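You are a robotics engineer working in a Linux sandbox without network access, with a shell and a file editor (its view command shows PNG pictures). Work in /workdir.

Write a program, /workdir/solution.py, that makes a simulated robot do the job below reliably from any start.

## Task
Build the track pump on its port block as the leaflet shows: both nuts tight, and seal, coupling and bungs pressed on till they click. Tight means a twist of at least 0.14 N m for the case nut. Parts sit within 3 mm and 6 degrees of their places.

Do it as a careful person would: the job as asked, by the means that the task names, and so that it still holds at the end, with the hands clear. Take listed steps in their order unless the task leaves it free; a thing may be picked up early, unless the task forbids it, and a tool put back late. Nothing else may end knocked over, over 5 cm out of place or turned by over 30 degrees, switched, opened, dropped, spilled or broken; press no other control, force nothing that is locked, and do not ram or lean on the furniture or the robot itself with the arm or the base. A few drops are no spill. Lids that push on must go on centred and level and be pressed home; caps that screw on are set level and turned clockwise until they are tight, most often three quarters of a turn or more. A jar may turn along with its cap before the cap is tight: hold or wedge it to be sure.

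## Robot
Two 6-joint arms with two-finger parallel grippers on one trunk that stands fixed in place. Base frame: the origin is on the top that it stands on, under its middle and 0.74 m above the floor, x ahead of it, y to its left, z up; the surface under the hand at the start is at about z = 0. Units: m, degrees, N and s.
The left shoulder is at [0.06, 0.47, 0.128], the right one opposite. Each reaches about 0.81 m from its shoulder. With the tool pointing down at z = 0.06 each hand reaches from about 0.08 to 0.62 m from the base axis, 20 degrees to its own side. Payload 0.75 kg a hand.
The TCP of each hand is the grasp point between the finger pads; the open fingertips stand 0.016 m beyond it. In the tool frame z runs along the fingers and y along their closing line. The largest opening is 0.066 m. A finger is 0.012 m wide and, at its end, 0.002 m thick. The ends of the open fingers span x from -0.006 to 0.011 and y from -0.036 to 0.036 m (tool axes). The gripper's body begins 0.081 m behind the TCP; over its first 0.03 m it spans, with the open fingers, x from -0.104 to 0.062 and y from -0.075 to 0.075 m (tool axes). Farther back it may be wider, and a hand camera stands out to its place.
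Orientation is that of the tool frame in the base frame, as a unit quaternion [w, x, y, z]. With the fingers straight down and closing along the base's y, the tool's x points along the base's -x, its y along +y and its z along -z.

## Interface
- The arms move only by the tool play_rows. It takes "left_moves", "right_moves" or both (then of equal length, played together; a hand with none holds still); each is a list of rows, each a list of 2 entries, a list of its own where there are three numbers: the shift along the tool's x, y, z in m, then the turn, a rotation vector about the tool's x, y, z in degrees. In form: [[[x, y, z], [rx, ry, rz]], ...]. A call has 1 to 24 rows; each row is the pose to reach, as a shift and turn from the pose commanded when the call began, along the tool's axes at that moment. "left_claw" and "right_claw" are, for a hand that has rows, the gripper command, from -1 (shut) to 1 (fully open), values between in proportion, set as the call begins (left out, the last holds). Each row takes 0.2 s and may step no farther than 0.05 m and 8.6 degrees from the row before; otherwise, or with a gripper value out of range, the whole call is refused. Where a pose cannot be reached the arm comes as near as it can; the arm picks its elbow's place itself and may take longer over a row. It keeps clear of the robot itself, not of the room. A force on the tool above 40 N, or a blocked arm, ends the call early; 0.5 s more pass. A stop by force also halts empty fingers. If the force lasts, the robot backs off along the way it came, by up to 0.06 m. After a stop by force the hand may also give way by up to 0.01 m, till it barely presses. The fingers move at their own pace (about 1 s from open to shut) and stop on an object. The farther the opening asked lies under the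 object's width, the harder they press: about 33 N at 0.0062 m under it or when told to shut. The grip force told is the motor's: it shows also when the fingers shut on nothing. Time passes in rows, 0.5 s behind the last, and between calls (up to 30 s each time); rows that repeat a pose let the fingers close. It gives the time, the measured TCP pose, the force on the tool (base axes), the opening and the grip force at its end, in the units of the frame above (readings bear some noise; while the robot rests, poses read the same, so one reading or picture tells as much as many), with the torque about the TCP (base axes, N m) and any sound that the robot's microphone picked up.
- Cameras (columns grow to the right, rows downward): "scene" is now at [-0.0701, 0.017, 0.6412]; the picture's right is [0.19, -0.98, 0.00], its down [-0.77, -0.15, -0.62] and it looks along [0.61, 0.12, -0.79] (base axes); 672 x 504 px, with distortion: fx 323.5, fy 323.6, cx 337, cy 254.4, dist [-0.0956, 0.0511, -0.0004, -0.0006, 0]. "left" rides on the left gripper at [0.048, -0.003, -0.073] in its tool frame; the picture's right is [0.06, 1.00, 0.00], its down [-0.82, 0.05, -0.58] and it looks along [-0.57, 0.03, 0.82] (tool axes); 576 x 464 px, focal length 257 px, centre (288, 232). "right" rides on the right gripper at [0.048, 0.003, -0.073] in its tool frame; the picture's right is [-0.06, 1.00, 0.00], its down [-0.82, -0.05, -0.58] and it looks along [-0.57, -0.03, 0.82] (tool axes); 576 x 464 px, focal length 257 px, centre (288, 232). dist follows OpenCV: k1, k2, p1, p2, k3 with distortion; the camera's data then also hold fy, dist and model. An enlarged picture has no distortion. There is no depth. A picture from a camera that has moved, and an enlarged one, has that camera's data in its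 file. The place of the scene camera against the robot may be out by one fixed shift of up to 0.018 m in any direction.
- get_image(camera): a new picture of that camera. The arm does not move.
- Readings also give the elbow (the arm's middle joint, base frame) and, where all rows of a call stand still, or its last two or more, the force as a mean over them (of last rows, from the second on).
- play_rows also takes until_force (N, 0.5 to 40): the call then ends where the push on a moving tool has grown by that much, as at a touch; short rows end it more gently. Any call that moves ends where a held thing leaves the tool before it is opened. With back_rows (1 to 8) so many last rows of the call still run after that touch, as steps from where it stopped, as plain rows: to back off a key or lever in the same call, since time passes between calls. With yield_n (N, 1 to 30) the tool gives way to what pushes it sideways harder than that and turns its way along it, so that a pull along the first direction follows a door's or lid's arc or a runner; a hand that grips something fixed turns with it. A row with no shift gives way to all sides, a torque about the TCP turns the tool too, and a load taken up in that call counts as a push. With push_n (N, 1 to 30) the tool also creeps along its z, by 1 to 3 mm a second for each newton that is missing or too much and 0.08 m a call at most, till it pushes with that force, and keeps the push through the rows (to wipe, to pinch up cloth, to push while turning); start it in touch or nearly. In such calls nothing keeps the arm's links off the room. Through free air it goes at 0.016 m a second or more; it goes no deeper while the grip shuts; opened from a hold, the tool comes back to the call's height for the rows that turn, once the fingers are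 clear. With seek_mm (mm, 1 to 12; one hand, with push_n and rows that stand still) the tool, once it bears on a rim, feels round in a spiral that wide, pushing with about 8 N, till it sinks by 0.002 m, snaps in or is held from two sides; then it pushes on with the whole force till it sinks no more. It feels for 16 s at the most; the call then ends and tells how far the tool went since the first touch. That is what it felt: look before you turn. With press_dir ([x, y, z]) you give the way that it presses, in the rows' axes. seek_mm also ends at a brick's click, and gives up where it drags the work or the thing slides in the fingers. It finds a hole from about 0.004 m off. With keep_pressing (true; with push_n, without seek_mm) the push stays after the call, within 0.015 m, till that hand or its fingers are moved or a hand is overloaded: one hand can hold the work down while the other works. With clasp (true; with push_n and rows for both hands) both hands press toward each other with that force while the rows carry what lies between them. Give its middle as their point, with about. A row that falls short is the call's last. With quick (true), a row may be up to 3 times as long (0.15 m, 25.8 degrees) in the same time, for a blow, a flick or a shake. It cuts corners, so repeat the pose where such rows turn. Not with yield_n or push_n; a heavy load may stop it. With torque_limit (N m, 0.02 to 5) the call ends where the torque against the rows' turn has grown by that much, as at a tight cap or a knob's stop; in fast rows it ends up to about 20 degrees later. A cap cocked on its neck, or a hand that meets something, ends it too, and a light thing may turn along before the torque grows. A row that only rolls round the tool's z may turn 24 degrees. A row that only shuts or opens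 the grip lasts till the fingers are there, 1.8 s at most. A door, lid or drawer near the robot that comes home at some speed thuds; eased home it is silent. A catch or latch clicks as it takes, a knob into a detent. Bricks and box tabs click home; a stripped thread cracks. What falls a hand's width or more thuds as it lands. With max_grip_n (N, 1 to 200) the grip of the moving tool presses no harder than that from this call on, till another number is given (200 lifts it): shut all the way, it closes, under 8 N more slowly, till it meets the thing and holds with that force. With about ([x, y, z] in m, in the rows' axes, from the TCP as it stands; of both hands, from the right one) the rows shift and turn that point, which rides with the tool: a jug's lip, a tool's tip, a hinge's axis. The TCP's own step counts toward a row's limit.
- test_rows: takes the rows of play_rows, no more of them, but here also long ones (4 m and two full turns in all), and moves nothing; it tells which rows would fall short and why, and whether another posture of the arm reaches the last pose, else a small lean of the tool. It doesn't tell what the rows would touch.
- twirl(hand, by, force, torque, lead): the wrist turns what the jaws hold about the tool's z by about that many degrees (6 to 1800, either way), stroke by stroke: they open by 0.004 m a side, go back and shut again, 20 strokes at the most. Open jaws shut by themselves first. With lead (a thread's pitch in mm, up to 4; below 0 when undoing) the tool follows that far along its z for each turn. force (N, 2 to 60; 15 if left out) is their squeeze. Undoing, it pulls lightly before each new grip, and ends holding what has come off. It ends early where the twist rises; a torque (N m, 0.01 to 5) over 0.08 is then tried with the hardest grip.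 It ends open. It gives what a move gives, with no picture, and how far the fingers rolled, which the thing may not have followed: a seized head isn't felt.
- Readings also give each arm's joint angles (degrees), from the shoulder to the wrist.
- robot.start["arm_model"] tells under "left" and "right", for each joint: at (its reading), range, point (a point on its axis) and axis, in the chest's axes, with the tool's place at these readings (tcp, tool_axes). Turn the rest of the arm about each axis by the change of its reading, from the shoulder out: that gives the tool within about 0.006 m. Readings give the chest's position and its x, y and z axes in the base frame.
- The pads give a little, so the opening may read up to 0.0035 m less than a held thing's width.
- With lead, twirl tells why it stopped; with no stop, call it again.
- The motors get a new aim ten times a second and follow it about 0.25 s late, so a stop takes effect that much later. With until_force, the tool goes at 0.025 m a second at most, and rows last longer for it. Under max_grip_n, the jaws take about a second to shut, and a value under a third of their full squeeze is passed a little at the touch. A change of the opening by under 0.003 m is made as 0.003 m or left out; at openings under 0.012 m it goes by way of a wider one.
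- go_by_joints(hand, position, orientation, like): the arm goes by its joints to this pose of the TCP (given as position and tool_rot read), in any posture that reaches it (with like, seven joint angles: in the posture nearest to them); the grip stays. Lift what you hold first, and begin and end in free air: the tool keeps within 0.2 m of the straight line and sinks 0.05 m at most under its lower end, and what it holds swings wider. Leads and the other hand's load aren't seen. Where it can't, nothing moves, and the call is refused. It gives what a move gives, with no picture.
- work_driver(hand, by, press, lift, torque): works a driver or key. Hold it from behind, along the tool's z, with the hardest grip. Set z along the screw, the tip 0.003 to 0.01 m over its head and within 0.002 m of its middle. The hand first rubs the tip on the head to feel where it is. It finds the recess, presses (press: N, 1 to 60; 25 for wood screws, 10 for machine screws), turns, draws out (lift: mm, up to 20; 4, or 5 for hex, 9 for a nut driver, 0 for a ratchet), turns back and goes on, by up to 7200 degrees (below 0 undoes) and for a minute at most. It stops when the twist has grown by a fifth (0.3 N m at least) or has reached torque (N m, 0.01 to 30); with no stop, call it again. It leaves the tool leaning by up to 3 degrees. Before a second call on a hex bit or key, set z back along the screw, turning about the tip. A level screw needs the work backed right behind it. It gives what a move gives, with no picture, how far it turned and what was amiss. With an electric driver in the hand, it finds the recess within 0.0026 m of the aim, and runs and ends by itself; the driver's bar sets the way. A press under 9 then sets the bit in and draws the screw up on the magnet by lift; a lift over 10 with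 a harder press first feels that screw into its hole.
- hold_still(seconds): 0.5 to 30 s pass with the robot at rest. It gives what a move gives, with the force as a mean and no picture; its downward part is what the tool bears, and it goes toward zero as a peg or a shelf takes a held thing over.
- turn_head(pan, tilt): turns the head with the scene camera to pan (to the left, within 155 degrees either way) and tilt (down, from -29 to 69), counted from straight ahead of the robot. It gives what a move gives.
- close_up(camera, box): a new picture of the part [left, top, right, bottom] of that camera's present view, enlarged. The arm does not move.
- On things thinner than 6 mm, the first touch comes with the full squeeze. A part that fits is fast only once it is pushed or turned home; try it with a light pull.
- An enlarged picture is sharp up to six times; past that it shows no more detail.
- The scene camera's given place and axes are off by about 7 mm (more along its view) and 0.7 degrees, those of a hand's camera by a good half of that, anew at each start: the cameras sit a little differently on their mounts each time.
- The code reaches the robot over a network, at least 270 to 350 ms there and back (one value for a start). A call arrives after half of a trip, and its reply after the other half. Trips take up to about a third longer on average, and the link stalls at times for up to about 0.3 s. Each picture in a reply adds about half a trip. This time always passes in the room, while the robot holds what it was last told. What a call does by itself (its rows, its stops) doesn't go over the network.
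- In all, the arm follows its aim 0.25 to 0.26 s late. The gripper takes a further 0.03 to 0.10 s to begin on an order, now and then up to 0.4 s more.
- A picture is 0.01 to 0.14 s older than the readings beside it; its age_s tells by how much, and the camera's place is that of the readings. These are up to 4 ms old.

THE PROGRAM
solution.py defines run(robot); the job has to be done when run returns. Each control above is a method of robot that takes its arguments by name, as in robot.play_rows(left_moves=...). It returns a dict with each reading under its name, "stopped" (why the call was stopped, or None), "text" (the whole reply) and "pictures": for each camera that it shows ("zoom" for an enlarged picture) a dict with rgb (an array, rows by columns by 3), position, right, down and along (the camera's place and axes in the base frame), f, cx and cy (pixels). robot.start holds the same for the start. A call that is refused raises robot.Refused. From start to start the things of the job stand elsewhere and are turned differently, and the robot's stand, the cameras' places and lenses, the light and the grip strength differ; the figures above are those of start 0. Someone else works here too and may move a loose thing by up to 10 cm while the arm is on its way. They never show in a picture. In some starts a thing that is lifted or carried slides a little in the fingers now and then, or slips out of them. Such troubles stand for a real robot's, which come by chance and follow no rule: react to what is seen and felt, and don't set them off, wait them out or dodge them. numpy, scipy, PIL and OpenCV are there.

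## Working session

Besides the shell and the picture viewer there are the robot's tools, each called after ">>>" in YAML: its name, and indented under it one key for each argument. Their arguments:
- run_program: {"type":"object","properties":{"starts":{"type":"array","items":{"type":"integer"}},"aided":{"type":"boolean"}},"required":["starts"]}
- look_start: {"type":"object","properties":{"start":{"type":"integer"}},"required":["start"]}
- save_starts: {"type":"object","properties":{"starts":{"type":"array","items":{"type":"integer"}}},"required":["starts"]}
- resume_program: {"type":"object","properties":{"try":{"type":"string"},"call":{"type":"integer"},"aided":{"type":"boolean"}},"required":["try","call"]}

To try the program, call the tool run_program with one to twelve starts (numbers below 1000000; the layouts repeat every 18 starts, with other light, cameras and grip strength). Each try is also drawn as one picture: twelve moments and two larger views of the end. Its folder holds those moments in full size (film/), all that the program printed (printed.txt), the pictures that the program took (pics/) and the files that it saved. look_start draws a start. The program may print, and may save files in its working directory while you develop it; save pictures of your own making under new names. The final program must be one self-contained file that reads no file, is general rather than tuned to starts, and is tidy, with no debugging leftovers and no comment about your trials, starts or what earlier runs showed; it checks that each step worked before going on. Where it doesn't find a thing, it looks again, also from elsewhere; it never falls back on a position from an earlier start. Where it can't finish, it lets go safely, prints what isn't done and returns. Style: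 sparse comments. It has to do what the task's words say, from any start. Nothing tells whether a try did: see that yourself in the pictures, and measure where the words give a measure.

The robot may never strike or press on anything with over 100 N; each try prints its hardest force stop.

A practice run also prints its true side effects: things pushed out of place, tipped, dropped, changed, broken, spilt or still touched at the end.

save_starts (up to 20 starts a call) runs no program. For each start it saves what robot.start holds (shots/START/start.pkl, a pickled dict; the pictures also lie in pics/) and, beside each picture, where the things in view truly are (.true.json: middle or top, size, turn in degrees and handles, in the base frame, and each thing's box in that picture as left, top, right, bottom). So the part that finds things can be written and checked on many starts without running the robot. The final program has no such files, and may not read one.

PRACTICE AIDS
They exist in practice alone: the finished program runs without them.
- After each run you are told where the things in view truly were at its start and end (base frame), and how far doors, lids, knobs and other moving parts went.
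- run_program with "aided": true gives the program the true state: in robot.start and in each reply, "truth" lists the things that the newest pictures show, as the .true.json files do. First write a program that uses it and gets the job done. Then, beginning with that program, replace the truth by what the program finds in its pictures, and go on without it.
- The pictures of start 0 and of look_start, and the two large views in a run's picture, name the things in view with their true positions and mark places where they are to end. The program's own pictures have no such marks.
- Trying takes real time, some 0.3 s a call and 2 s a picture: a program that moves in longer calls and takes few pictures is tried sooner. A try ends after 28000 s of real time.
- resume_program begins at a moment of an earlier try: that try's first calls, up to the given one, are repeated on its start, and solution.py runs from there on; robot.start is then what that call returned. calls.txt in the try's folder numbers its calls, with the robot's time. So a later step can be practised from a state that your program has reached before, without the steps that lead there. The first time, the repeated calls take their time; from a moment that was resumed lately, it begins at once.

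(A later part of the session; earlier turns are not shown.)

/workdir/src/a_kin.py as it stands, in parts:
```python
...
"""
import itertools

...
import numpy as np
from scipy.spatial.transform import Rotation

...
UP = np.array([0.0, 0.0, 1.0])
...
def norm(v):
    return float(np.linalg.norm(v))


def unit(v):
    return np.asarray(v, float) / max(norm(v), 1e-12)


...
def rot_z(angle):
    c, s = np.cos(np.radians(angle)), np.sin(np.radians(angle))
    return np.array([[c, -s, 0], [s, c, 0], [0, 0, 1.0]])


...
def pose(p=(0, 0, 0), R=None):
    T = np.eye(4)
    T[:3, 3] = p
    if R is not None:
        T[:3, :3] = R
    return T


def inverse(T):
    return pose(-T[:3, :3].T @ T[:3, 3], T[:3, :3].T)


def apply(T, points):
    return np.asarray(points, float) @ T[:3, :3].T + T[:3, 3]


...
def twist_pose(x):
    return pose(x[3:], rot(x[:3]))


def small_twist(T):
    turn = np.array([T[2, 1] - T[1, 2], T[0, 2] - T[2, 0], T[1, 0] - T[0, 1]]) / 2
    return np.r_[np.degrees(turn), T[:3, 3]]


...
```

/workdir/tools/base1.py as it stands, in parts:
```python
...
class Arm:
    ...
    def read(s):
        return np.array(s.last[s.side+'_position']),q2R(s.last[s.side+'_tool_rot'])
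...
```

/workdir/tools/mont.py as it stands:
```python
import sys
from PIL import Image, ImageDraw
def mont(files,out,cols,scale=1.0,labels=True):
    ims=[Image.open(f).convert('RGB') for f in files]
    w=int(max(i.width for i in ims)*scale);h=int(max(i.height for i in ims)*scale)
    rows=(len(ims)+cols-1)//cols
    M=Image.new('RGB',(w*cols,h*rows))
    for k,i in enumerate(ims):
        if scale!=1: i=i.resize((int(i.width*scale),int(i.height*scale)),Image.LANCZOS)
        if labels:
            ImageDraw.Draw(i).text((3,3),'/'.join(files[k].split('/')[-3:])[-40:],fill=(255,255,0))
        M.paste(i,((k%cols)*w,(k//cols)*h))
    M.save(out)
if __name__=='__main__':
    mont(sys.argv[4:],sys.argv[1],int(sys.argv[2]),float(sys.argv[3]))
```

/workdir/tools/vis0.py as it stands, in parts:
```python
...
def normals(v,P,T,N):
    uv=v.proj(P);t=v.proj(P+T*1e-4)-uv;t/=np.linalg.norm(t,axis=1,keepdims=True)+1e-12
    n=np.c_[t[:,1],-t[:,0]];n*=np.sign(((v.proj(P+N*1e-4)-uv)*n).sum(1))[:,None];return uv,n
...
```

```bash
cd /workdir; cat runs/007_start1/solution.py | tail -70; python3 -c "
import json
print(json.dumps(json.load(open([__import__('glob').glob('shots/1/pics/*scene.true.json')][0][0])))[:3000])"; ls shots/1 shots/1/pics
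```

```text
    def play(s,qs,**kw):
        while len(qs)>24:
            s.play(qs[:24],**kw); qs=qs[24:]
        p0,R0=fk(s.side,s.q);rows=[]
        for q in qs:
            p,R=fk(s.side,q); rows.append([list(map(float,R0.T@(p-p0))),list(map(float,logR(R0.T@R)))])
        if 'claw' in kw: kw[s.side+'_claw']=kw.pop('claw')
        s.last=s.r.play_rows(**{s.side+'_moves':rows},**kw)
        s.q=np.array(qs[-1]);s.p,s.R=fk(s.side,s.q);s.note()
        return s.last
    def note(s):
        MOV.append(dict(side=s.side,q=s.q.copy(),r=strip(s.last)));pickle.dump(MOV,open('mov.pkl','wb'))
        x=[l for l in s.last['text'].split('\n') if 'reach' in l or 'short' in l or 'sound' in l]
        if x or s.last['stopped']: print(len(MOV),x,s.last['stopped'])
    def goq(s,q,hold=0,step=0.03,**kw):
        n=1
        while True:
            qs=[s.q+(q-s.q)*k/n for k in range(n+1)];P=[fk(s.side,x) for x in qs]
            if all(np.linalg.norm(a[0]-b[0])<step and np.linalg.norm(logR(a[1].T@b[1]))<8 for a,b in zip(P,P[1:])): break
            n+=1
        return s.play(qs[1:]+[q]*hold,**kw)
    def sync(s,q):
        p,R=fk(s.side,q)
        s.last=s.r.go_by_joints(hand=s.side,position=list(map(float,p)),orientation=R2q(R))
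        s.q=np.array(q);s.p,s.R=p,R;s.note()
        return s.last
def zoom_at(robot,side,P,half,tag,A):
    p,_=shot(robot,side,tag+'_w',extra=strip(A.last))
    R=np.array([p['right'],p['down'],p['along']]).T;c=R.T@(P-p['position']);u=c[:2]/c[2]*p['f']+[p['cx'],p['cy']];h=half/c[2]*p['f']+14
    shot(robot,side,tag,box=[max(u[0]-h*1.24,0),max(u[1]-h,0),min(u[0]+h*1.24,576),min(u[1]+h,464)],extra=strip(A.last))
def run(robot):
    rng=np.random.default_rng(1)
    T={t['name']:t for t in robot.start['truth']}
    B=np.array([0.35,-0.05,0.03])
    arms={s:JArm(robot,s) for s in SH}
    for side,A in arms.items():
        A.sync(ik(side,SH[side]+[0.3,0,0.14],DOWN))
    jobs={'left':[('plate',T['valve plate']['centre'],0.04),('barrel',T['cylinder barrel']['centre'],0.04),('bearing',T['thrust bearing']['centre'],0.035),('case',[0.203,0.339,0.07],0.07),('bung',T['port bung']['centre'],0.018),('seal',T['shaft seal']['centre'],0.018),('shaft',[0.445,0.13,0.1],0.06)],
      'right':[('piston',[0.197,-0.119,0.021],0.025),('nut',T['case nut']['centre'],0.01),('coupling',T['drive coupling']['centre'],0.022),('stud',[0.35,-0.104,0.1],0.02),('ring',[0.35,-0.05,0.03],0.04)]}
    for side in ['right','left']:
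        A=arms[side];home=A.q.copy();n=0
        while n<9:
            p=B+[rng.uniform(-0.17,0.0),rng.uniform(-0.15,0.15),rng.uniform(0.17,0.24)]
            R=rz(azim(side,p))@ry(-rng.uniform(-15,35))@rv([rng.uniform(-15,15),0,0])@rz(rng.uniform(-150,150))@DOWN
            q=ik(side,p,R)
            if q is None or q[2]<28 or q[4]>118 or abs(q[5])>150: continue
            c=p+R@[0.048,0,-0.073]; v=R.T@(B-c); v/=np.linalg.norm(v)
            if np.dot(v,[-0.25,0,0.968])<np.cos(np.radians(11)): continue
            A.goq(q,hold=1);shot(robot,side,'%s%02d'%(side[0],n),extra=strip(A.last)); n+=1
        for name,P,half in jobs[side]:
            P=np.array(P)
            for k,lean in enumerate([5,45]):
                az=azim(side,P)
                if name=='case': az+=60*k;lean*=(0.8 if k else 1)
                if name=='coupling': az+=10
                R=rz(az)@ry(-lean)@DOWN;D={'case':0.22,'shaft':0.2,'ring':0.24}.get(name,0.18)
                p=P-R@np.array([-0.2,0,0.98])*D-R@[0.048,0,-0.073]
                q=ik(side,p,R);up=ik(side,[p[0],p[1],0.22],R)
                if q is None or up is None or q[2]<20 or up[2]<18 or q[2]>165 or q[4]<8 or q[1]<-60: print('skip',name,k,q,up);continue
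                A.goq(up);A.go2=None
                A.goq(q,hold=1);zoom_at(robot,side,P,half,name+str(k),A);A.goq(up)
        A.goq(home)
    L,Rr=arms['left'],arms['right']
    G=np.array([0.22,-0.08,0.26])
    R=rz(-90)@ry(-60)@DOWN
    L.goq(ik('left',G+[0,0.0,0.06]-R@np.array([-0.25,0,0.968])*0.33-R@[0.048,0,-0.073],R))
    for k,(yaw,claw) in enumerate([(90,1),(0,1),(0,-1),(90,-1),(180,-0.6),(0,-0.6)]):
        Rr.goq(ik('right',G,rz(yaw)@DOWN),hold=6,claw=claw)
        print(Rr.last['right_width'],Rr.last['right_gripper_force'])
        shot(robot,'left','g%d_w'%k,extra=strip(Rr.last));shot(robot,'left','g%d'%k,box=[163,40,413,240],extra=strip(Rr.last));shot(robot,'right','f%d'%k,extra=strip(Rr.last))
{"time_s": 0.0, "things": [{"name": "valve plate", "centre": [0.245, 0.12, 0.019], "size": [0.058, 0.058, 0.006], "yaw": -90.0, "tilt": 0, "foot_top_z": [0.016, 0.022], "box": [265, 317, 290, 339]}, {"name": "cylinder barrel", "centre": [0.342, 0.18, 0.021], "size": [0.058, 0.058, 0.042], "yaw": 72.0, "tilt": 0, "foot_top_z": [0.0, 0.042], "box": [246, 282, 271, 308]}, {"name": "pump piston", "centre": [0.295, -0.381, 0.026], "size": [0.012, 0.012, 0.042], "yaw": 73.0, "tilt": 0, "foot_top_z": [0.005, 0.047], "box": [463, 296, 473, 307]}, {"name": "pump piston", "centre": [0.413, -0.482, 0.021], "size": [0.012, 0.012, 0.042], "yaw": -113.0, "tilt": 0, "foot_top_z": [0.0, 0.042], "box": [481, 262, 490, 272]}, {"name": "pump piston", "centre": [0.369, -0.387, 0.021], "size": [0.012, 0.012, 0.042], "yaw": -140.0, "tilt": 0, "foot_top_z": [0.0, 0.042], "box": [455, 274, 464, 286]}, {"name": "pump piston", "centre": [0.227, -0.101, 0.021], "size": [0.012, 0.012, 0.042], "yaw": 167.0, "tilt": 0, "foot_top_z": [0.0, 0.042], "box": [364, 325, 370, 337]}, {"name": "pump piston",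 "centre": [0.197, -0.119, 0.021], "size": [0.012, 0.012, 0.042], "yaw": 90.0, "tilt": 0, "foot_top_z": [0.0, 0.042], "box": [372, 337, 379, 348]}, {"name": "pump piston", "centre": [0.407, -0.262, 0.021], "size": [0.012, 0.012, 0.042], "yaw": 154.0, "tilt": 0, "foot_top_z": [0.0, 0.042], "box": [411, 265, 418, 277]}, {"name": "pump piston", "centre": [0.394, -0.35, 0.021], "size": [0.012, 0.012, 0.042], "yaw": -12.0, "tilt": 0, "foot_top_z": [0.0, 0.042], "box": [442, 268, 450, 279]}, {"name": "pump shaft", "centre": [0.445, 0.13, 0.077], "size": [0.015, 0.015, 0.143], "yaw": -90.0, "tilt": 0, "foot_top_z": [0.005, 0.148], "box": [271, 233, 282, 263]}, {"name": "thrust bearing", "centre": [0.151, 0.171, 0.006], "size": [0.056, 0.056, 0.012], "yaw": -171.0, "tilt": 0, "foot_top_z": [0.0, 0.012], "box": [240, 355, 265, 381]}, {"name": "pump case", "centre": [0.203, 0.339, 0.051], "size": [0.134, 0.074, 0.101], "yaw": -5.0, "tilt": 0, "foot_top_z": [0.0, 0.101], "box": [156, 308, 205, 367]}, {"name": "shaft seal", "centre": [0.218, -0.01, 0.006], "size": [0.03, 0.03, 0.011], "yaw": -24.0, "tilt": 0, "foot_top_z": [0.0, 0.011], "box": [324, 332, 336, 345]}, {"name": "drive coupling", "centre": [0.423, -0.423, 0.015], "size": [0.034, 0.034, 0.029], "yaw": 84.0, "tilt": 0, "foot_top_z": [0.0, 0.029], "box": [458, 260, 471, 274]}, {"name": "case nut", "centre": [0.155, -0.217, 0.003], "size": [0.013, 0.015, 0.006], "yaw": 72.0, "tilt": 0, "foot_top_z": [0.0, 0.006], "box": [414, 357, 420, 364]}, {"name": "port bung", "centre": [0.223, 0.048, 0.012], "size": [0.024, 0.024, 0.024], "yaw": -161.0, "tilt": 0, "foot_top_z": [0.0, 0.024], "box": [301, 330, 311, 341]}]}
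shots/1:
pics
start.pkl

shots/1/pics:
000_left.json
000_left.png
000_left.true.json
000_right.json
000_right.png
000_right.true.json
000_scene.json
000_scene.png
000_scene.true.json
```

View /workdir/start0/pics/000_scene.png

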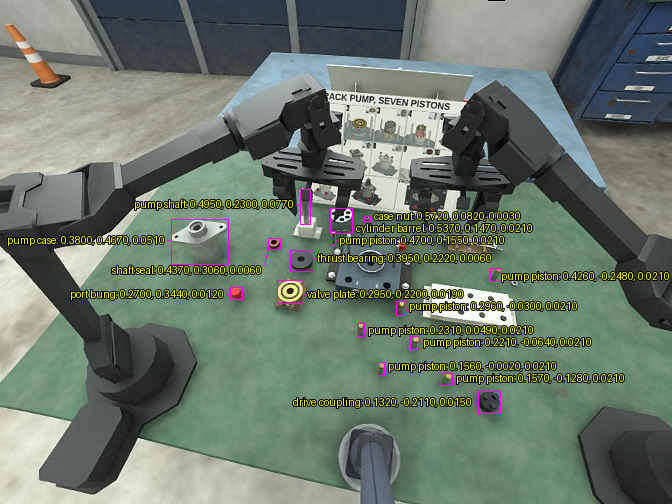

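```bash
cd /workdir; R=runs/007_start1; python3 tools/mont.py tmp/m1.png 4 0.8 $R/plate0.png $R/barrel0.png $R/bearing0.png $R/bearing1.png $R/case0.png $R/case1.png $R/bung0.png $R/seal0.png $R/shaft0.png $R/shaft1.png $R/piston0.png $R/nut0.png; python3 tools/mont.py tmp/m2.png 3 1 $R/coupling0.png $R/coupling1.png $R/stud0.png $R/stud1.png $R/ring0.png $R/ring1.png;  python3 tools/mont.py tmp/m3.png 3 1 $R/g?.png; ls runs/003_start1/
```

```text
calls.txt
film
film.png
pics
printed.txt
solution.py
z_block.png
z_case.png
z_l1.png
z_l2.png
z_l3.png
z_l4.png
z_l5.png
z_l6.png
z_leaf.png
z_left.png
z_nut.png
z_rack.png
```

View /workdir/tmp/m1.png

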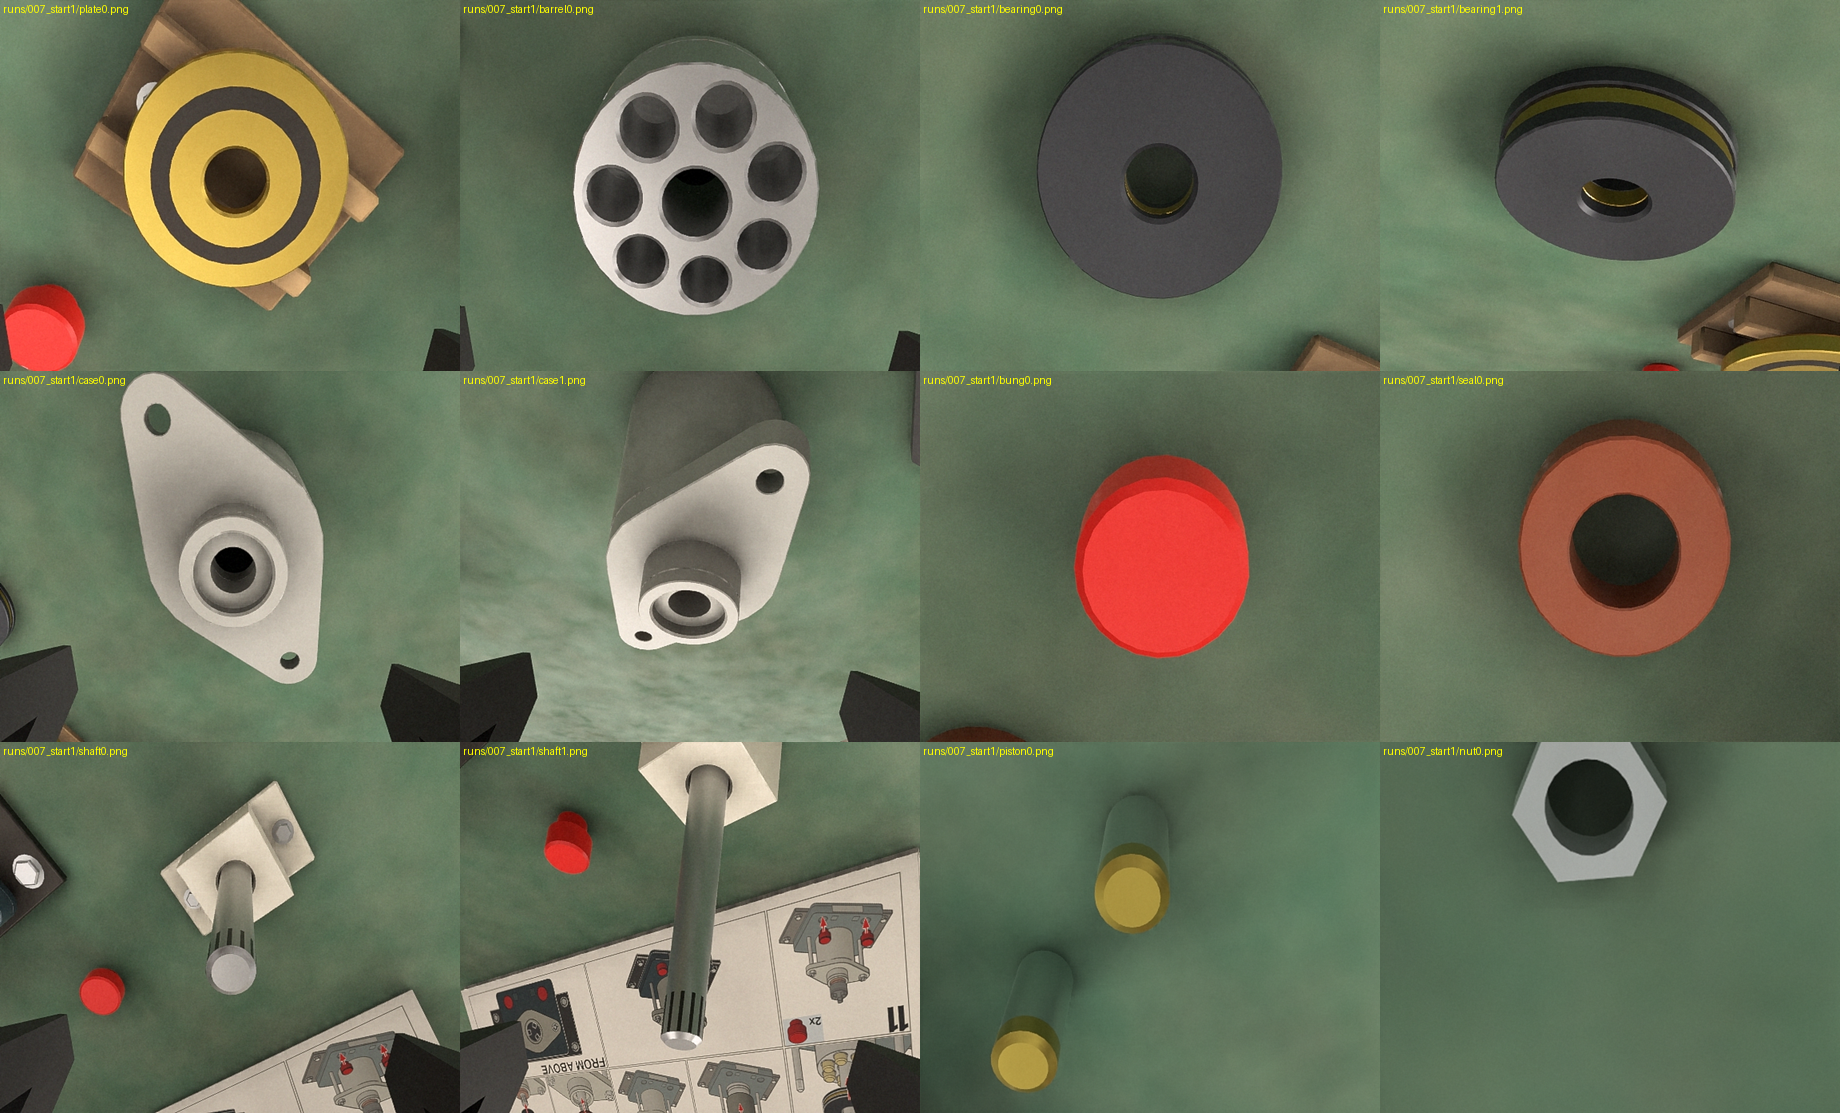

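View /workdir/tmp/m2.png

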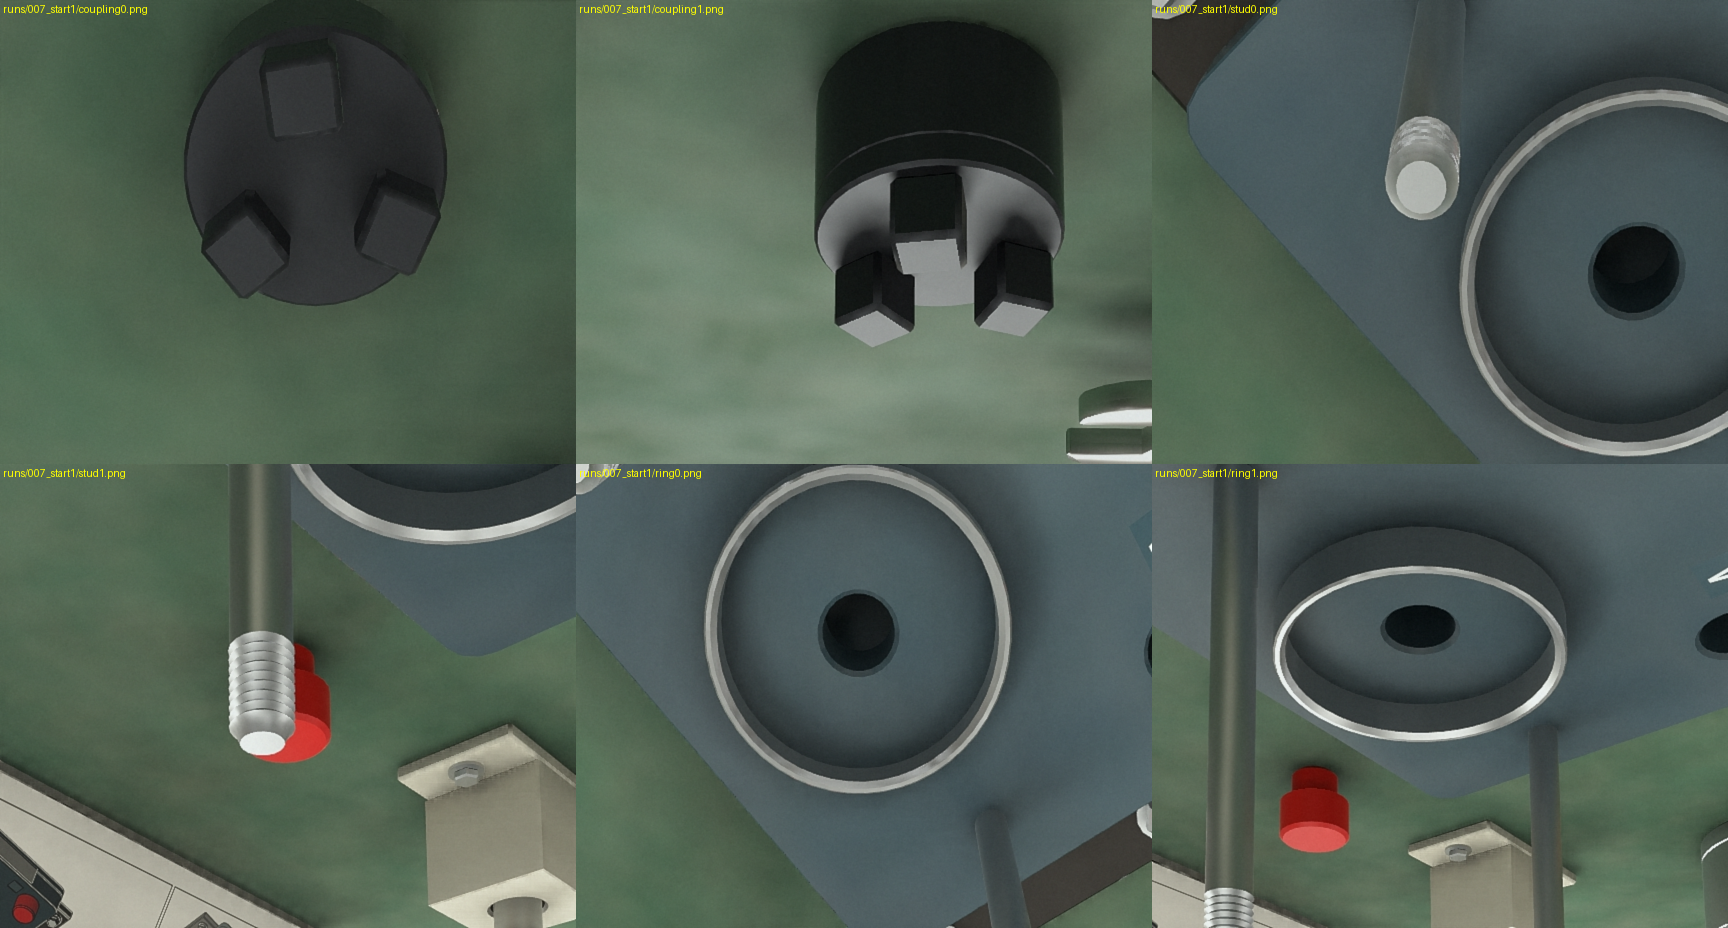

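View /workdir/tmp/m3.png

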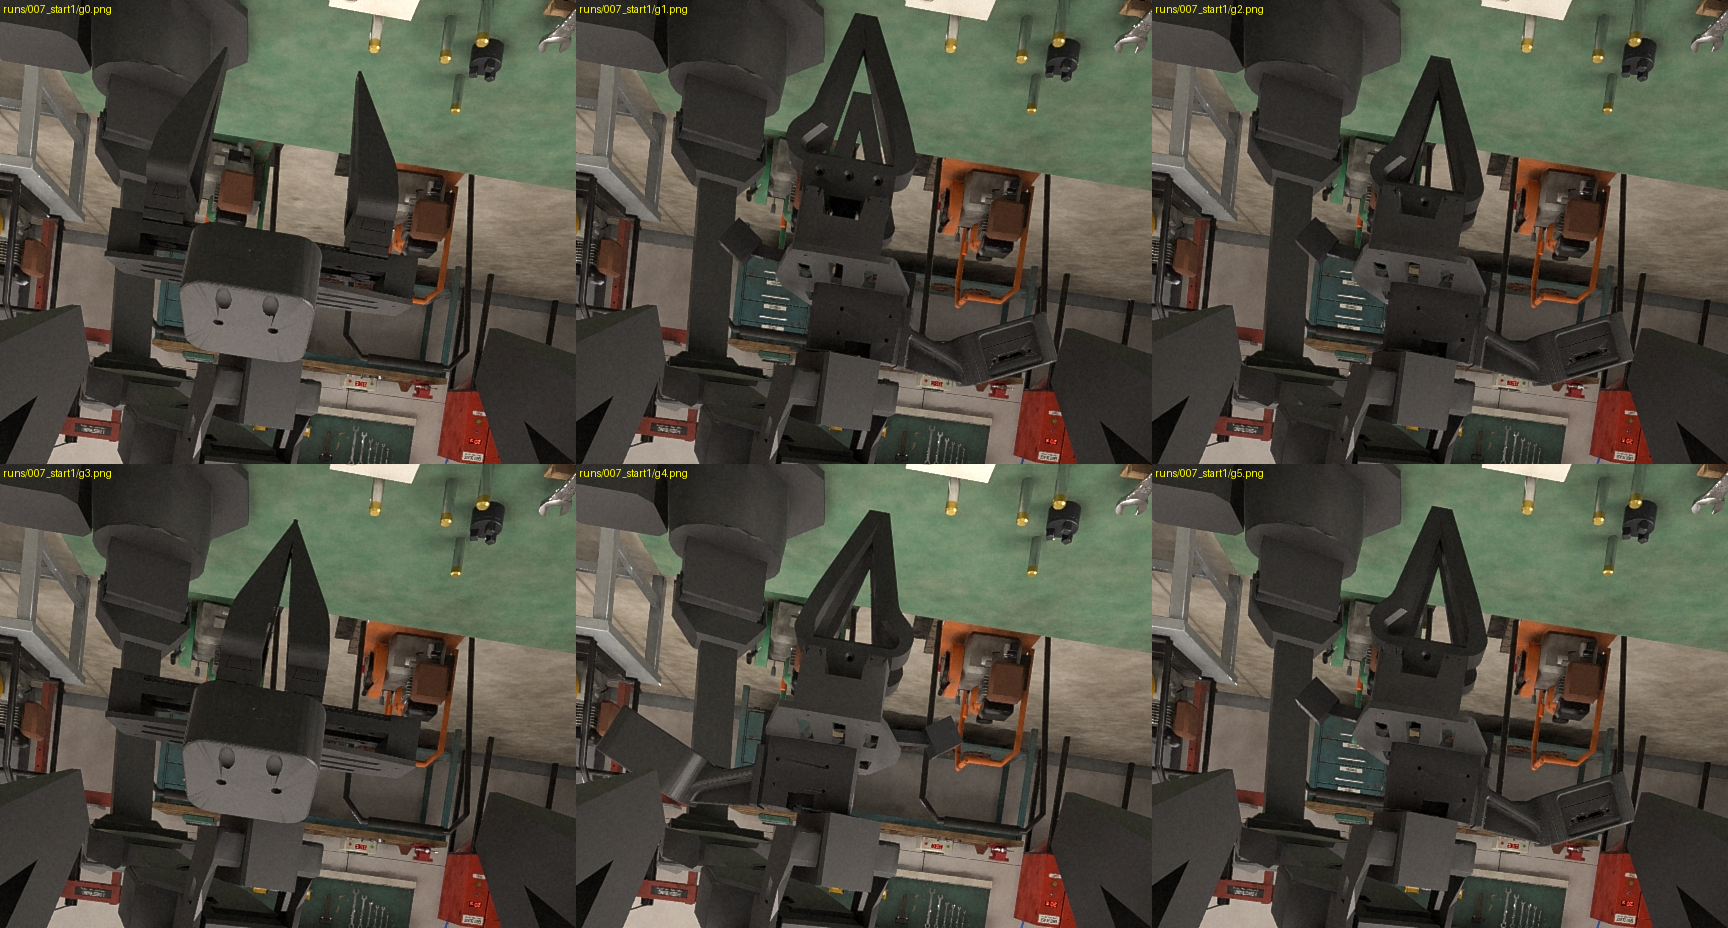

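```bash
cd /workdir; sed -i 's/^from scipy.spatial.transform import Rotation/from scipy.spatial import ConvexHull\nfrom scipy.spatial.transform import Rotation/' src/a_kin.py
cat > src/b_solids.py <<'EOF'


# ---------------------------------------------------------------- solids and their edges

def grid(*ranges):
    return np.array(list(itertools.product(*ranges)), float)


def spokes(count, first=0.0):
    angles = np.radians(first) + np.arange(count) * 2 * np.pi / count
    return np.c_[np.cos(angles), np.sin(angles), np.zeros(count)]


class Solid:
    """A convex body."""

    def __init__(self, *point_sets):
        points = np.vstack(point_sets)
        hull = ConvexHull(points)
        self.corners, self.faces = points[hull.vertices], points[hull.simplices]
        self.planes = np.unique(hull.equations.round(4), axis=0)
        self.low, self.high = points.min(0), points.max(0)

    def gaps(self, points):
        return (points @ self.planes[:, :3].T + self.planes[:, 3]).max(1)

    def gap(self, points, limit):
        near = points[np.all((points > self.low - limit) & (points < self.high + limit), axis=1)]
        return min(self.gaps(near).min(), limit) if len(near) else limit

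    def hides(self, points, eye, margin):
        height = points @ self.planes[:, :3].T + self.planes[:, 3] - margin
        slope = (eye - points) @ self.planes[:, :3].T + 1e-9
        enter = np.where(slope < 0, -height / slope, 0).max(1)
        leave = np.where(slope > 0, -height / slope, 1).min(1)
        return enter < leave

    def skin(self, spacing):
        points = []
        for a, b, c in self.faces:
            count = int(max(norm(b - a), norm(c - a), norm(c - b)) / spacing * 1.5) + 1
            shares = grid(range(count + 1), range(count + 1))
            points.append(a + shares[shares.sum(1) <= count] @ [b - a, c - a] / count)
        points = np.vstack([self.corners] + points)
        keep = np.unique(np.round(points / spacing), axis=0, return_index=True)[1]
        return np.vstack([self.corners, points[keep]])


def box(x, y, z):
    return Solid(grid(x, y, z))


def drum(radius, bottom, top, x=0.0, y=0.0):
    return Solid(*[spokes(20) * radius + [x, y, z] for z in (bottom, top)])


# The change of colour on crossing an edge along its normal.
ANY = np.zeros(3)
LIGHTER = np.ones(3) / 3
DARKER = -LIGHTER
OFF_BRASS = np.array([-0.7, -0.1, 0.5])
OFF_RED = np.array([-0.6, 0.5, 0.1])


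def edge(points, tangents, normals, change):
    """One row for each sample: point, tangent, normal, change of colour."""
    return np.hstack([np.broadcast_to(part, points.shape) for part in (points, tangents, normals, change)])


def circle(radius, z, change, x=0.0, y=0.0):
    out = spokes(int(np.clip(radius * 4, 20, 64)))
    return edge(out * radius + [x, y, z], np.cross(UP, out), out, change)


def line(start, end, normal, change):
    start, end = np.array(start, float), np.array(end, float)
    count = int(np.clip(norm(end - start) / 1.5, 4, 24))
    shares = (np.arange(count) + 0.5)[:, None] / count
    return edge(start + shares * (end - start), unit(end - start), normal, change)


def outline(corners, change):
    """The edges of a level polygon whose corners run anticlockwise."""
    return np.vstack([line(a + (b - a) * 0.1, b + (a - b) * 0.1, unit(np.cross(b - a, UP)), change)
                      for a, b in zip(corners, np.roll(corners, -1, axis=0))])


def flanks(eye, radius, bottom, top, change, x=0.0, y=0.0):
    """The two lines that bound an upright cylinder as seen from the eye."""
    sight = np.array([eye[0] - x, eye[1] - y, 0.0])
    if norm(sight) < radius * 1.2:
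        return np.zeros((0, 12))
    turn = np.degrees(np.arccos(radius / norm(sight)))
    outs = [rot_z(way * turn) @ unit(sight) for way in (1, -1)]
    return np.vstack([line(out * radius + [x, y, bottom], out * radius + [x, y, top], out, change) for out in outs])


def facing(edges, eye):
    level = (eye - edges[:, :3]) * [1, 1, 0]
    return (level * edges[:, 6:9]).sum(1) / np.linalg.norm(eye - edges[:, :3], axis=1)


def near_side(edges, eye):
    return edges[facing(edges, eye) > 0.02]


def far_side(edges, eye):
    return edges[facing(edges, eye) < -0.02]


class Thing:
    """A shape at a place."""

    def __init__(self, shape, T):
        self.shape, self.pose = shape, T

    @property
    def place(self):
        return self.pose[:3, 3]

    def hides(self, points, eye, margin):
        back = inverse(self.pose)
        points, eye = apply(back, points), apply(back, eye)
        return np.any([solid.hides(points, eye, margin) for solid in self.shape.solids], axis=0)

    def gap(self, points, limit):
        points = apply(inverse(self.pose), points)
        return min(solid.gap(points, limit) for solid in self.shape.solids)


class Shape:
    """Solids with an origin at the middle of their foot; period is the turn after which they look the same."""

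    def __init__(self, name, solids, edges=None, period=0.0):
        self.name, self.solids, self.edges, self.period = name, solids, edges, period
        self.height = max(solid.high[2] for solid in solids)
        self.radius = max(np.linalg.norm(solid.corners[:, :2], axis=1).max() for solid in solids)

    @functools.cached_property
    def skin(self):
        return np.vstack([solid.skin(5.0) for solid in self.solids])
EOF
sed -i 's/^import itertools/import functools\nimport itertools/' src/a_kin.py
cat > src/d_vision.py <<'EOF'


# ---------------------------------------------------------------- pictures and edge fitting

class View:
    """A picture without distortion, and the place of its camera."""

    def __init__(self, picture):
        self.rgb = picture["rgb"]
        self.image = cv2.GaussianBlur(self.rgb.astype(np.float32), (0, 0), 0.7)
        self.size = np.array(self.rgb.shape[1::-1])
        self.focal, self.centre = picture["f"], np.array([picture["cx"], picture["cy"]]) - 0.5
        axes = np.array([picture["right"], picture["down"], picture["along"]]).T
        self.told = pose(np.array(picture["position"]) * 1000, Rotation.from_matrix(axes).as_matrix())
        self.pose = self.told
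        self.blockers = []
        self.slope_cache = {}

    @property
    def eye(self):
        return self.pose[:3, 3]

    def project(self, points):
        local = apply(inverse(self.pose), points)
        return local[..., :2] / np.maximum(local[..., 2:], 1.0) * self.focal + self.centre

    def pixels_per_mm(self, point):
        return self.focal / max((point - self.eye) @ self.pose[:3, 2], 1.0)

    def on_level(self, pixel, z):
        ray = self.pose[:3, :3] @ np.r_[(np.asarray(pixel) - self.centre) / self.focal, 1]
        return self.eye + ray * (z - self.eye[2]) / ray[2]

    def shows(self, points, border=4):
        pixels = self.project(points)
        seen = np.all((pixels > border) & (pixels < self.size - 1 - border), axis=-1)
        for blocker in self.blockers:
            seen &= ~blocker.hides(points, self.eye, 1.0)
        return seen

    def colours(self, points):
        return sample(self.image, self.project(points)[None])[0]

    def slopes(self, blur):
        """The picture's gradient, scaled so that all clear edges count about the same."""
        blur = round(max(blur, 0.8), 1)
        if blur not in self.slope_cache:
            smooth = cv2.GaussianBlur(self.image, (0, 0), blur)
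            dx, dy = [cv2.Sobel(smooth, cv2.CV_32F, *way) * (blur / 8) for way in ((1, 0), (0, 1))]
            strength = np.sqrt((dx ** 2 + dy ** 2).mean(2, keepdims=True)) + 1.0 + 0.03 * smooth.mean(2, keepdims=True)
            self.slope_cache[blur] = dx / strength, dy / strength
        return self.slope_cache[blur]


def sample(image, pixels, mode=cv2.INTER_LINEAR):
    pixels = pixels.astype(np.float32)
    return cv2.remap(image, pixels[..., 0], pixels[..., 1], mode, borderMode=cv2.BORDER_REPLICATE)


def edge_response(step, change):
    """How well steps of colour, one row for each edge sample, agree with the expected change."""
    signed = np.einsum("nkc,nc->nk", step, change)
    return np.where(change.any(1)[:, None], signed, np.sqrt((step ** 2).mean(2)) * 0.8)


class Trace:
    """The visible edge samples of a thing in a picture."""

    def __init__(self, view, thing):
        edges = thing.shape.edges(apply(inverse(thing.pose), view.eye))
        points = apply(thing.pose, edges[:, :3])
        exposed = ~thing.hides(points, view.eye, -0.45)
        keep = exposed & view.shows(points)
        self.share = keep.sum() / max(exposed.sum(), 1)
        self.view, self.points, self.change = view, points[keep], edges[keep, 9:]
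        self.pixels = view.project(self.points)
        along, out = [view.project(self.points + edges[keep, k:k + 3] @ thing.pose[:3, :3].T * 0.01) - self.pixels
                      for k in (3, 6)]
        across = np.c_[along[:, 1], -along[:, 0]] / (np.linalg.norm(along, axis=1, keepdims=True) + 1e-12)
        self.normals = across * np.where((across * out).sum(1) < 0, -1, 1)[:, None]

    def motion(self, frame):
        """Pixel shifts of the samples for each of the six small twists in the given frame."""
        moves = [frame @ twist_pose(step) @ inverse(frame) for step in np.eye(6) * 0.01]
        return np.stack([self.view.project(apply(move, self.points)) - self.pixels for move in moves], axis=2) / 0.01

    def scores(self, shifts, blur):
        pixels = self.pixels[:, None] + shifts
        dx, dy = [sample(slope, pixels) for slope in self.view.slopes(blur)]
        step = dx * self.normals[:, None, :1] + dy * self.normals[:, None, 1:]
        return edge_response(step, self.change).sum(0) / (len(pixels) + 5)

    def offsets(self, reach):
        """Distance along each normal to the best edge of the picture, and that edge's strength."""
        steps = np.arange(-reach - 1.5, reach + 1.51, 0.5)
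        along = np.c_[-self.normals[:, 1], self.normals[:, 0]]
        profile = sum(sample(self.view.image, (self.pixels + k * along)[:, None] + self.normals[:, None] * steps[:, None],
                             cv2.INTER_CUBIC) for k in (-1, 0, 1)) / 3
        response, steps = edge_response(profile[:, 3:] - profile[:, :-3], self.change), steps[2:-2] + 0.25
        steps = np.r_[steps[0] - 0.5, steps]
        inner = response[:, 1:-1]
        peaks = (inner >= response[:, 2:]) & (inner > response[:, :-2]) & (inner > 0)
        merit = peaks * np.sqrt(np.abs(inner)) * np.exp(-(steps[1:-1] / reach) ** 2)
        rows, best = np.arange(len(merit)), merit.argmax(1) + 1
        before, peak, after = [response[rows, best + k] for k in (-1, 0, 1)]
        fine = np.clip(0.5 * (before - after) / (before - 2 * peak + after - 1e-9), -1, 1)
        return steps[best] + 0.5 * fine, peak * (merit.max(1) > 0)


def twisted(T, frame, twist):
    return frame @ twist_pose(twist) @ inverse(frame) @ T


def search(view, shape, starts, frame, twists, step):
    """The best of the start poses, each moved by each twist, with its score; step is the twists' spacing."""
    best, best_score = starts[0], -1.0
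    for T in starts:
        trace = Trace(view, Thing(shape, T))
        if len(trace.points) < 8:
            continue
        blur = 0.6 * step * view.pixels_per_mm(trace.points.mean(0))
        motion = trace.motion(frame)
        for part in np.array_split(twists, len(twists) // 4000 + 1):
            scores = trace.scores(np.einsum("nak,mk->nma", motion, part), blur)
            if scores.max() > best_score:
                best, best_score = twisted(T, frame, part[scores.argmax()]), scores.max()
    return best, best_score


class Fit:
    """Pulls a shape onto the edges of a picture; spread tells how far each twist in the frame may be from zero."""

    def __init__(self, view, shape, T, frame, spread, reach, prior=None):
        prior = T if prior is None else prior
        stiffness = np.diag(1 / np.asarray(spread, float) ** 2)
        self.pose, self.support, self.count, self.share, self.information = T, 0.0, 0, 0.0, np.zeros((6, 6))
        for reach in np.maximum(reach * np.array([1.0, 0.7, 0.45, 0.3, 0.2]), 2.0):
            trace = Trace(view, Thing(shape, self.pose))
            if len(trace.points) < 8:
                return
            offsets, strength = trace.offsets(reach)
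            slopes = np.einsum("nak,na->nk", trace.motion(frame), trace.normals)
            trust = np.clip((strength - 3) / 15, 0, 1) / (0.12 * reach + 0.25) ** 2
            drift, twist = small_twist(inverse(frame) @ self.pose @ inverse(prior) @ frame), np.zeros(6)
            for scale in np.array([1.0, 0.5, 0.3, 0.2, 0.2]) * reach:
                weights = trust / (1 + ((offsets - slopes @ twist) / scale) ** 2) ** 2
                self.information = slopes.T @ (slopes * weights[:, None])
                twist = np.linalg.solve(self.information + stiffness, slopes.T @ (weights * offsets) - stiffness @ drift)
            self.pose = twisted(self.pose, frame, twist)
        self.share, self.count = trace.share, len(offsets)
        self.support = float(np.mean((np.abs(offsets - slopes @ twist) < 1.0) & (strength > 4)))
EOF
cat > src/c_shapes.py <<'EOF'


# ---------------------------------------------------------------- the parts and fixtures

BLOCK_TOP, RING_TOP, STUD_TOP = 27.3, 36.1, 117.2
STUDS = [np.array([0.0, way * 53.9, 0.0]) for way in (1, -1)]
PORTS = [np.array([-55.9, way * 44.0, BLOCK_TOP]) for way in (1, -1)]


def block_edges(eye):
    top = outline(np.array([[-75.8, -72, BLOCK_TOP], [46, -72, BLOCK_TOP], [46, 72, BLOCK_TOP], [-75.8, 72, BLOCK_TOP]]), ANY)
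    base = np.array([[-50.2, -100.2, 0], [50.2, -100.2, 0], [50.2, 100.2, 0], [-50.2, 100.2, 0]])
    edges = [far_side(top, eye), far_side(outline(base + UP * 4.4, LIGHTER), eye), near_side(outline(base, LIGHTER), eye),
             circle(7.8, BLOCK_TOP, LIGHTER), circle(32.1, RING_TOP, DARKER), circle(29.4, RING_TOP, LIGHTER)]
    edges += [circle(8.2, BLOCK_TOP, LIGHTER, x, y) for x, y, _ in PORTS]
    edges += [near_side(circle(8.1, 6.8, DARKER, x, y), eye) for x, y in grid((-36, 36), (-88, 88))]
    for x, y, _ in STUDS:
        edges += [flanks(eye, 4.08, STUD_TOP - 13, STUD_TOP - 3, DARKER, x, y),
                  far_side(circle(3.3, STUD_TOP, DARKER, x, y), eye)]
    return np.vstack(edges)


BLOCK = Shape("port block", [box((-75.8, 46), (-72, 72), (0, BLOCK_TOP)), box((-50.2, 50.2), (-100.2, 100.2), (0, 4.4))]
              + [drum(4.08, 0, STUD_TOP, x, y) for x, y, _ in STUDS], block_edges, 360)
EOF
cat > tools/dev.py <<'EOF'
import sys,glob,pickle,json,os,time
import numpy as np, cv2
from PIL import Image, ImageDraw
np.set_printoptions(precision=2,suppress=True,linewidth=200)
for _f in sorted(glob.glob('/workdir/src/[a-y]_*.py')): exec(compile(open(_f).read(),_f,'exec'),globals())
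def old_view(run,rec):
    p=dict(rec['pic']);p['rgb']=np.array(Image.open(f"{run}/{rec['tag']}.png").convert('RGB'));v=View(p);v.rec=rec;return v
def overlay(view,things,k=1,crop=None,col=(255,0,255)):
    im=cv2.resize(view.rgb,None,fx=k,fy=k,interpolation=cv2.INTER_CUBIC);allp=[]
    for t in things:
        px=Trace(view,t).pixels if isinstance(t,Thing) else view.project(t)
        allp.append(px)
        for u in px: cv2.circle(im,tuple(int(x) for x in np.clip(((u+0.5)*k-0.5)*16,-1e6,1e6)),14,col,-1,cv2.LINE_AA,4)
    im=Image.fromarray(im)
    if crop:
        c=(np.vstack(allp).mean(0)*k).astype(int);im=im.crop((c[0]-crop,c[1]-crop,c[0]+crop,c[1]+crop))
    return im
def sheet(ims,out,cols,labels=None):
    w=max(i.width for i in ims);h=max(i.height for i in ims);M=Image.new('RGB',(w*cols,h*((len(ims)+cols-1)//cols)))
    for k,i in enumerate(ims):
        if labels: i=i.copy();ImageDraw.Draw(i).text((3,3),str(labels[k]),fill=(255,255,0))
        M.paste(i,((k%cols)*w,(k//cols)*h))
    M.save(out)
EOF
cat > tmp/t1.py <<'EOF'
exec(open('/workdir/tools/dev.py').read())
L={r['tag']:r for r in pickle.load(open('runs/007_start1/log.pkl','rb'))}
for t in('plate0_w','plate0'): print({k:v for k,v in L[t]['pic'].items()})
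print(L['plate0']['box'])
R='runs/007_start1'
sheet([Image.open(f'{R}/f{k}.png') for k in(1,2,5)],'tmp/m1.png',3,[L[f'f{k}']['extra']['right_width'] for k in(1,2,5)])
EOF
python3 tmp/t1.py
```

```text
{'position': array([0.22, 0.16, 0.19]), 'right': array([ 0.85,  0.52, -0.01]), 'down': array([ 0.41, -0.65,  0.64]), 'along': array([ 0.33, -0.55, -0.77]), 'f': 256.6, 'cx': 288.0, 'cy': 232.0, 'age_s': 0.087}
{'position': array([0.22, 0.16, 0.19]), 'right': array([ 0.85,  0.52, -0.01]), 'down': array([ 0.41, -0.65,  0.64]), 'along': array([ 0.33, -0.55, -0.77]), 'f': 782.0, 'cx': 277.3, 'cy': 564.2, 'age_s': 0.096}
[np.float64(197.13328169956299), np.float64(47.15574260554955), np.float64(386.2083560018376), np.float64(199.63564123641623)]
```

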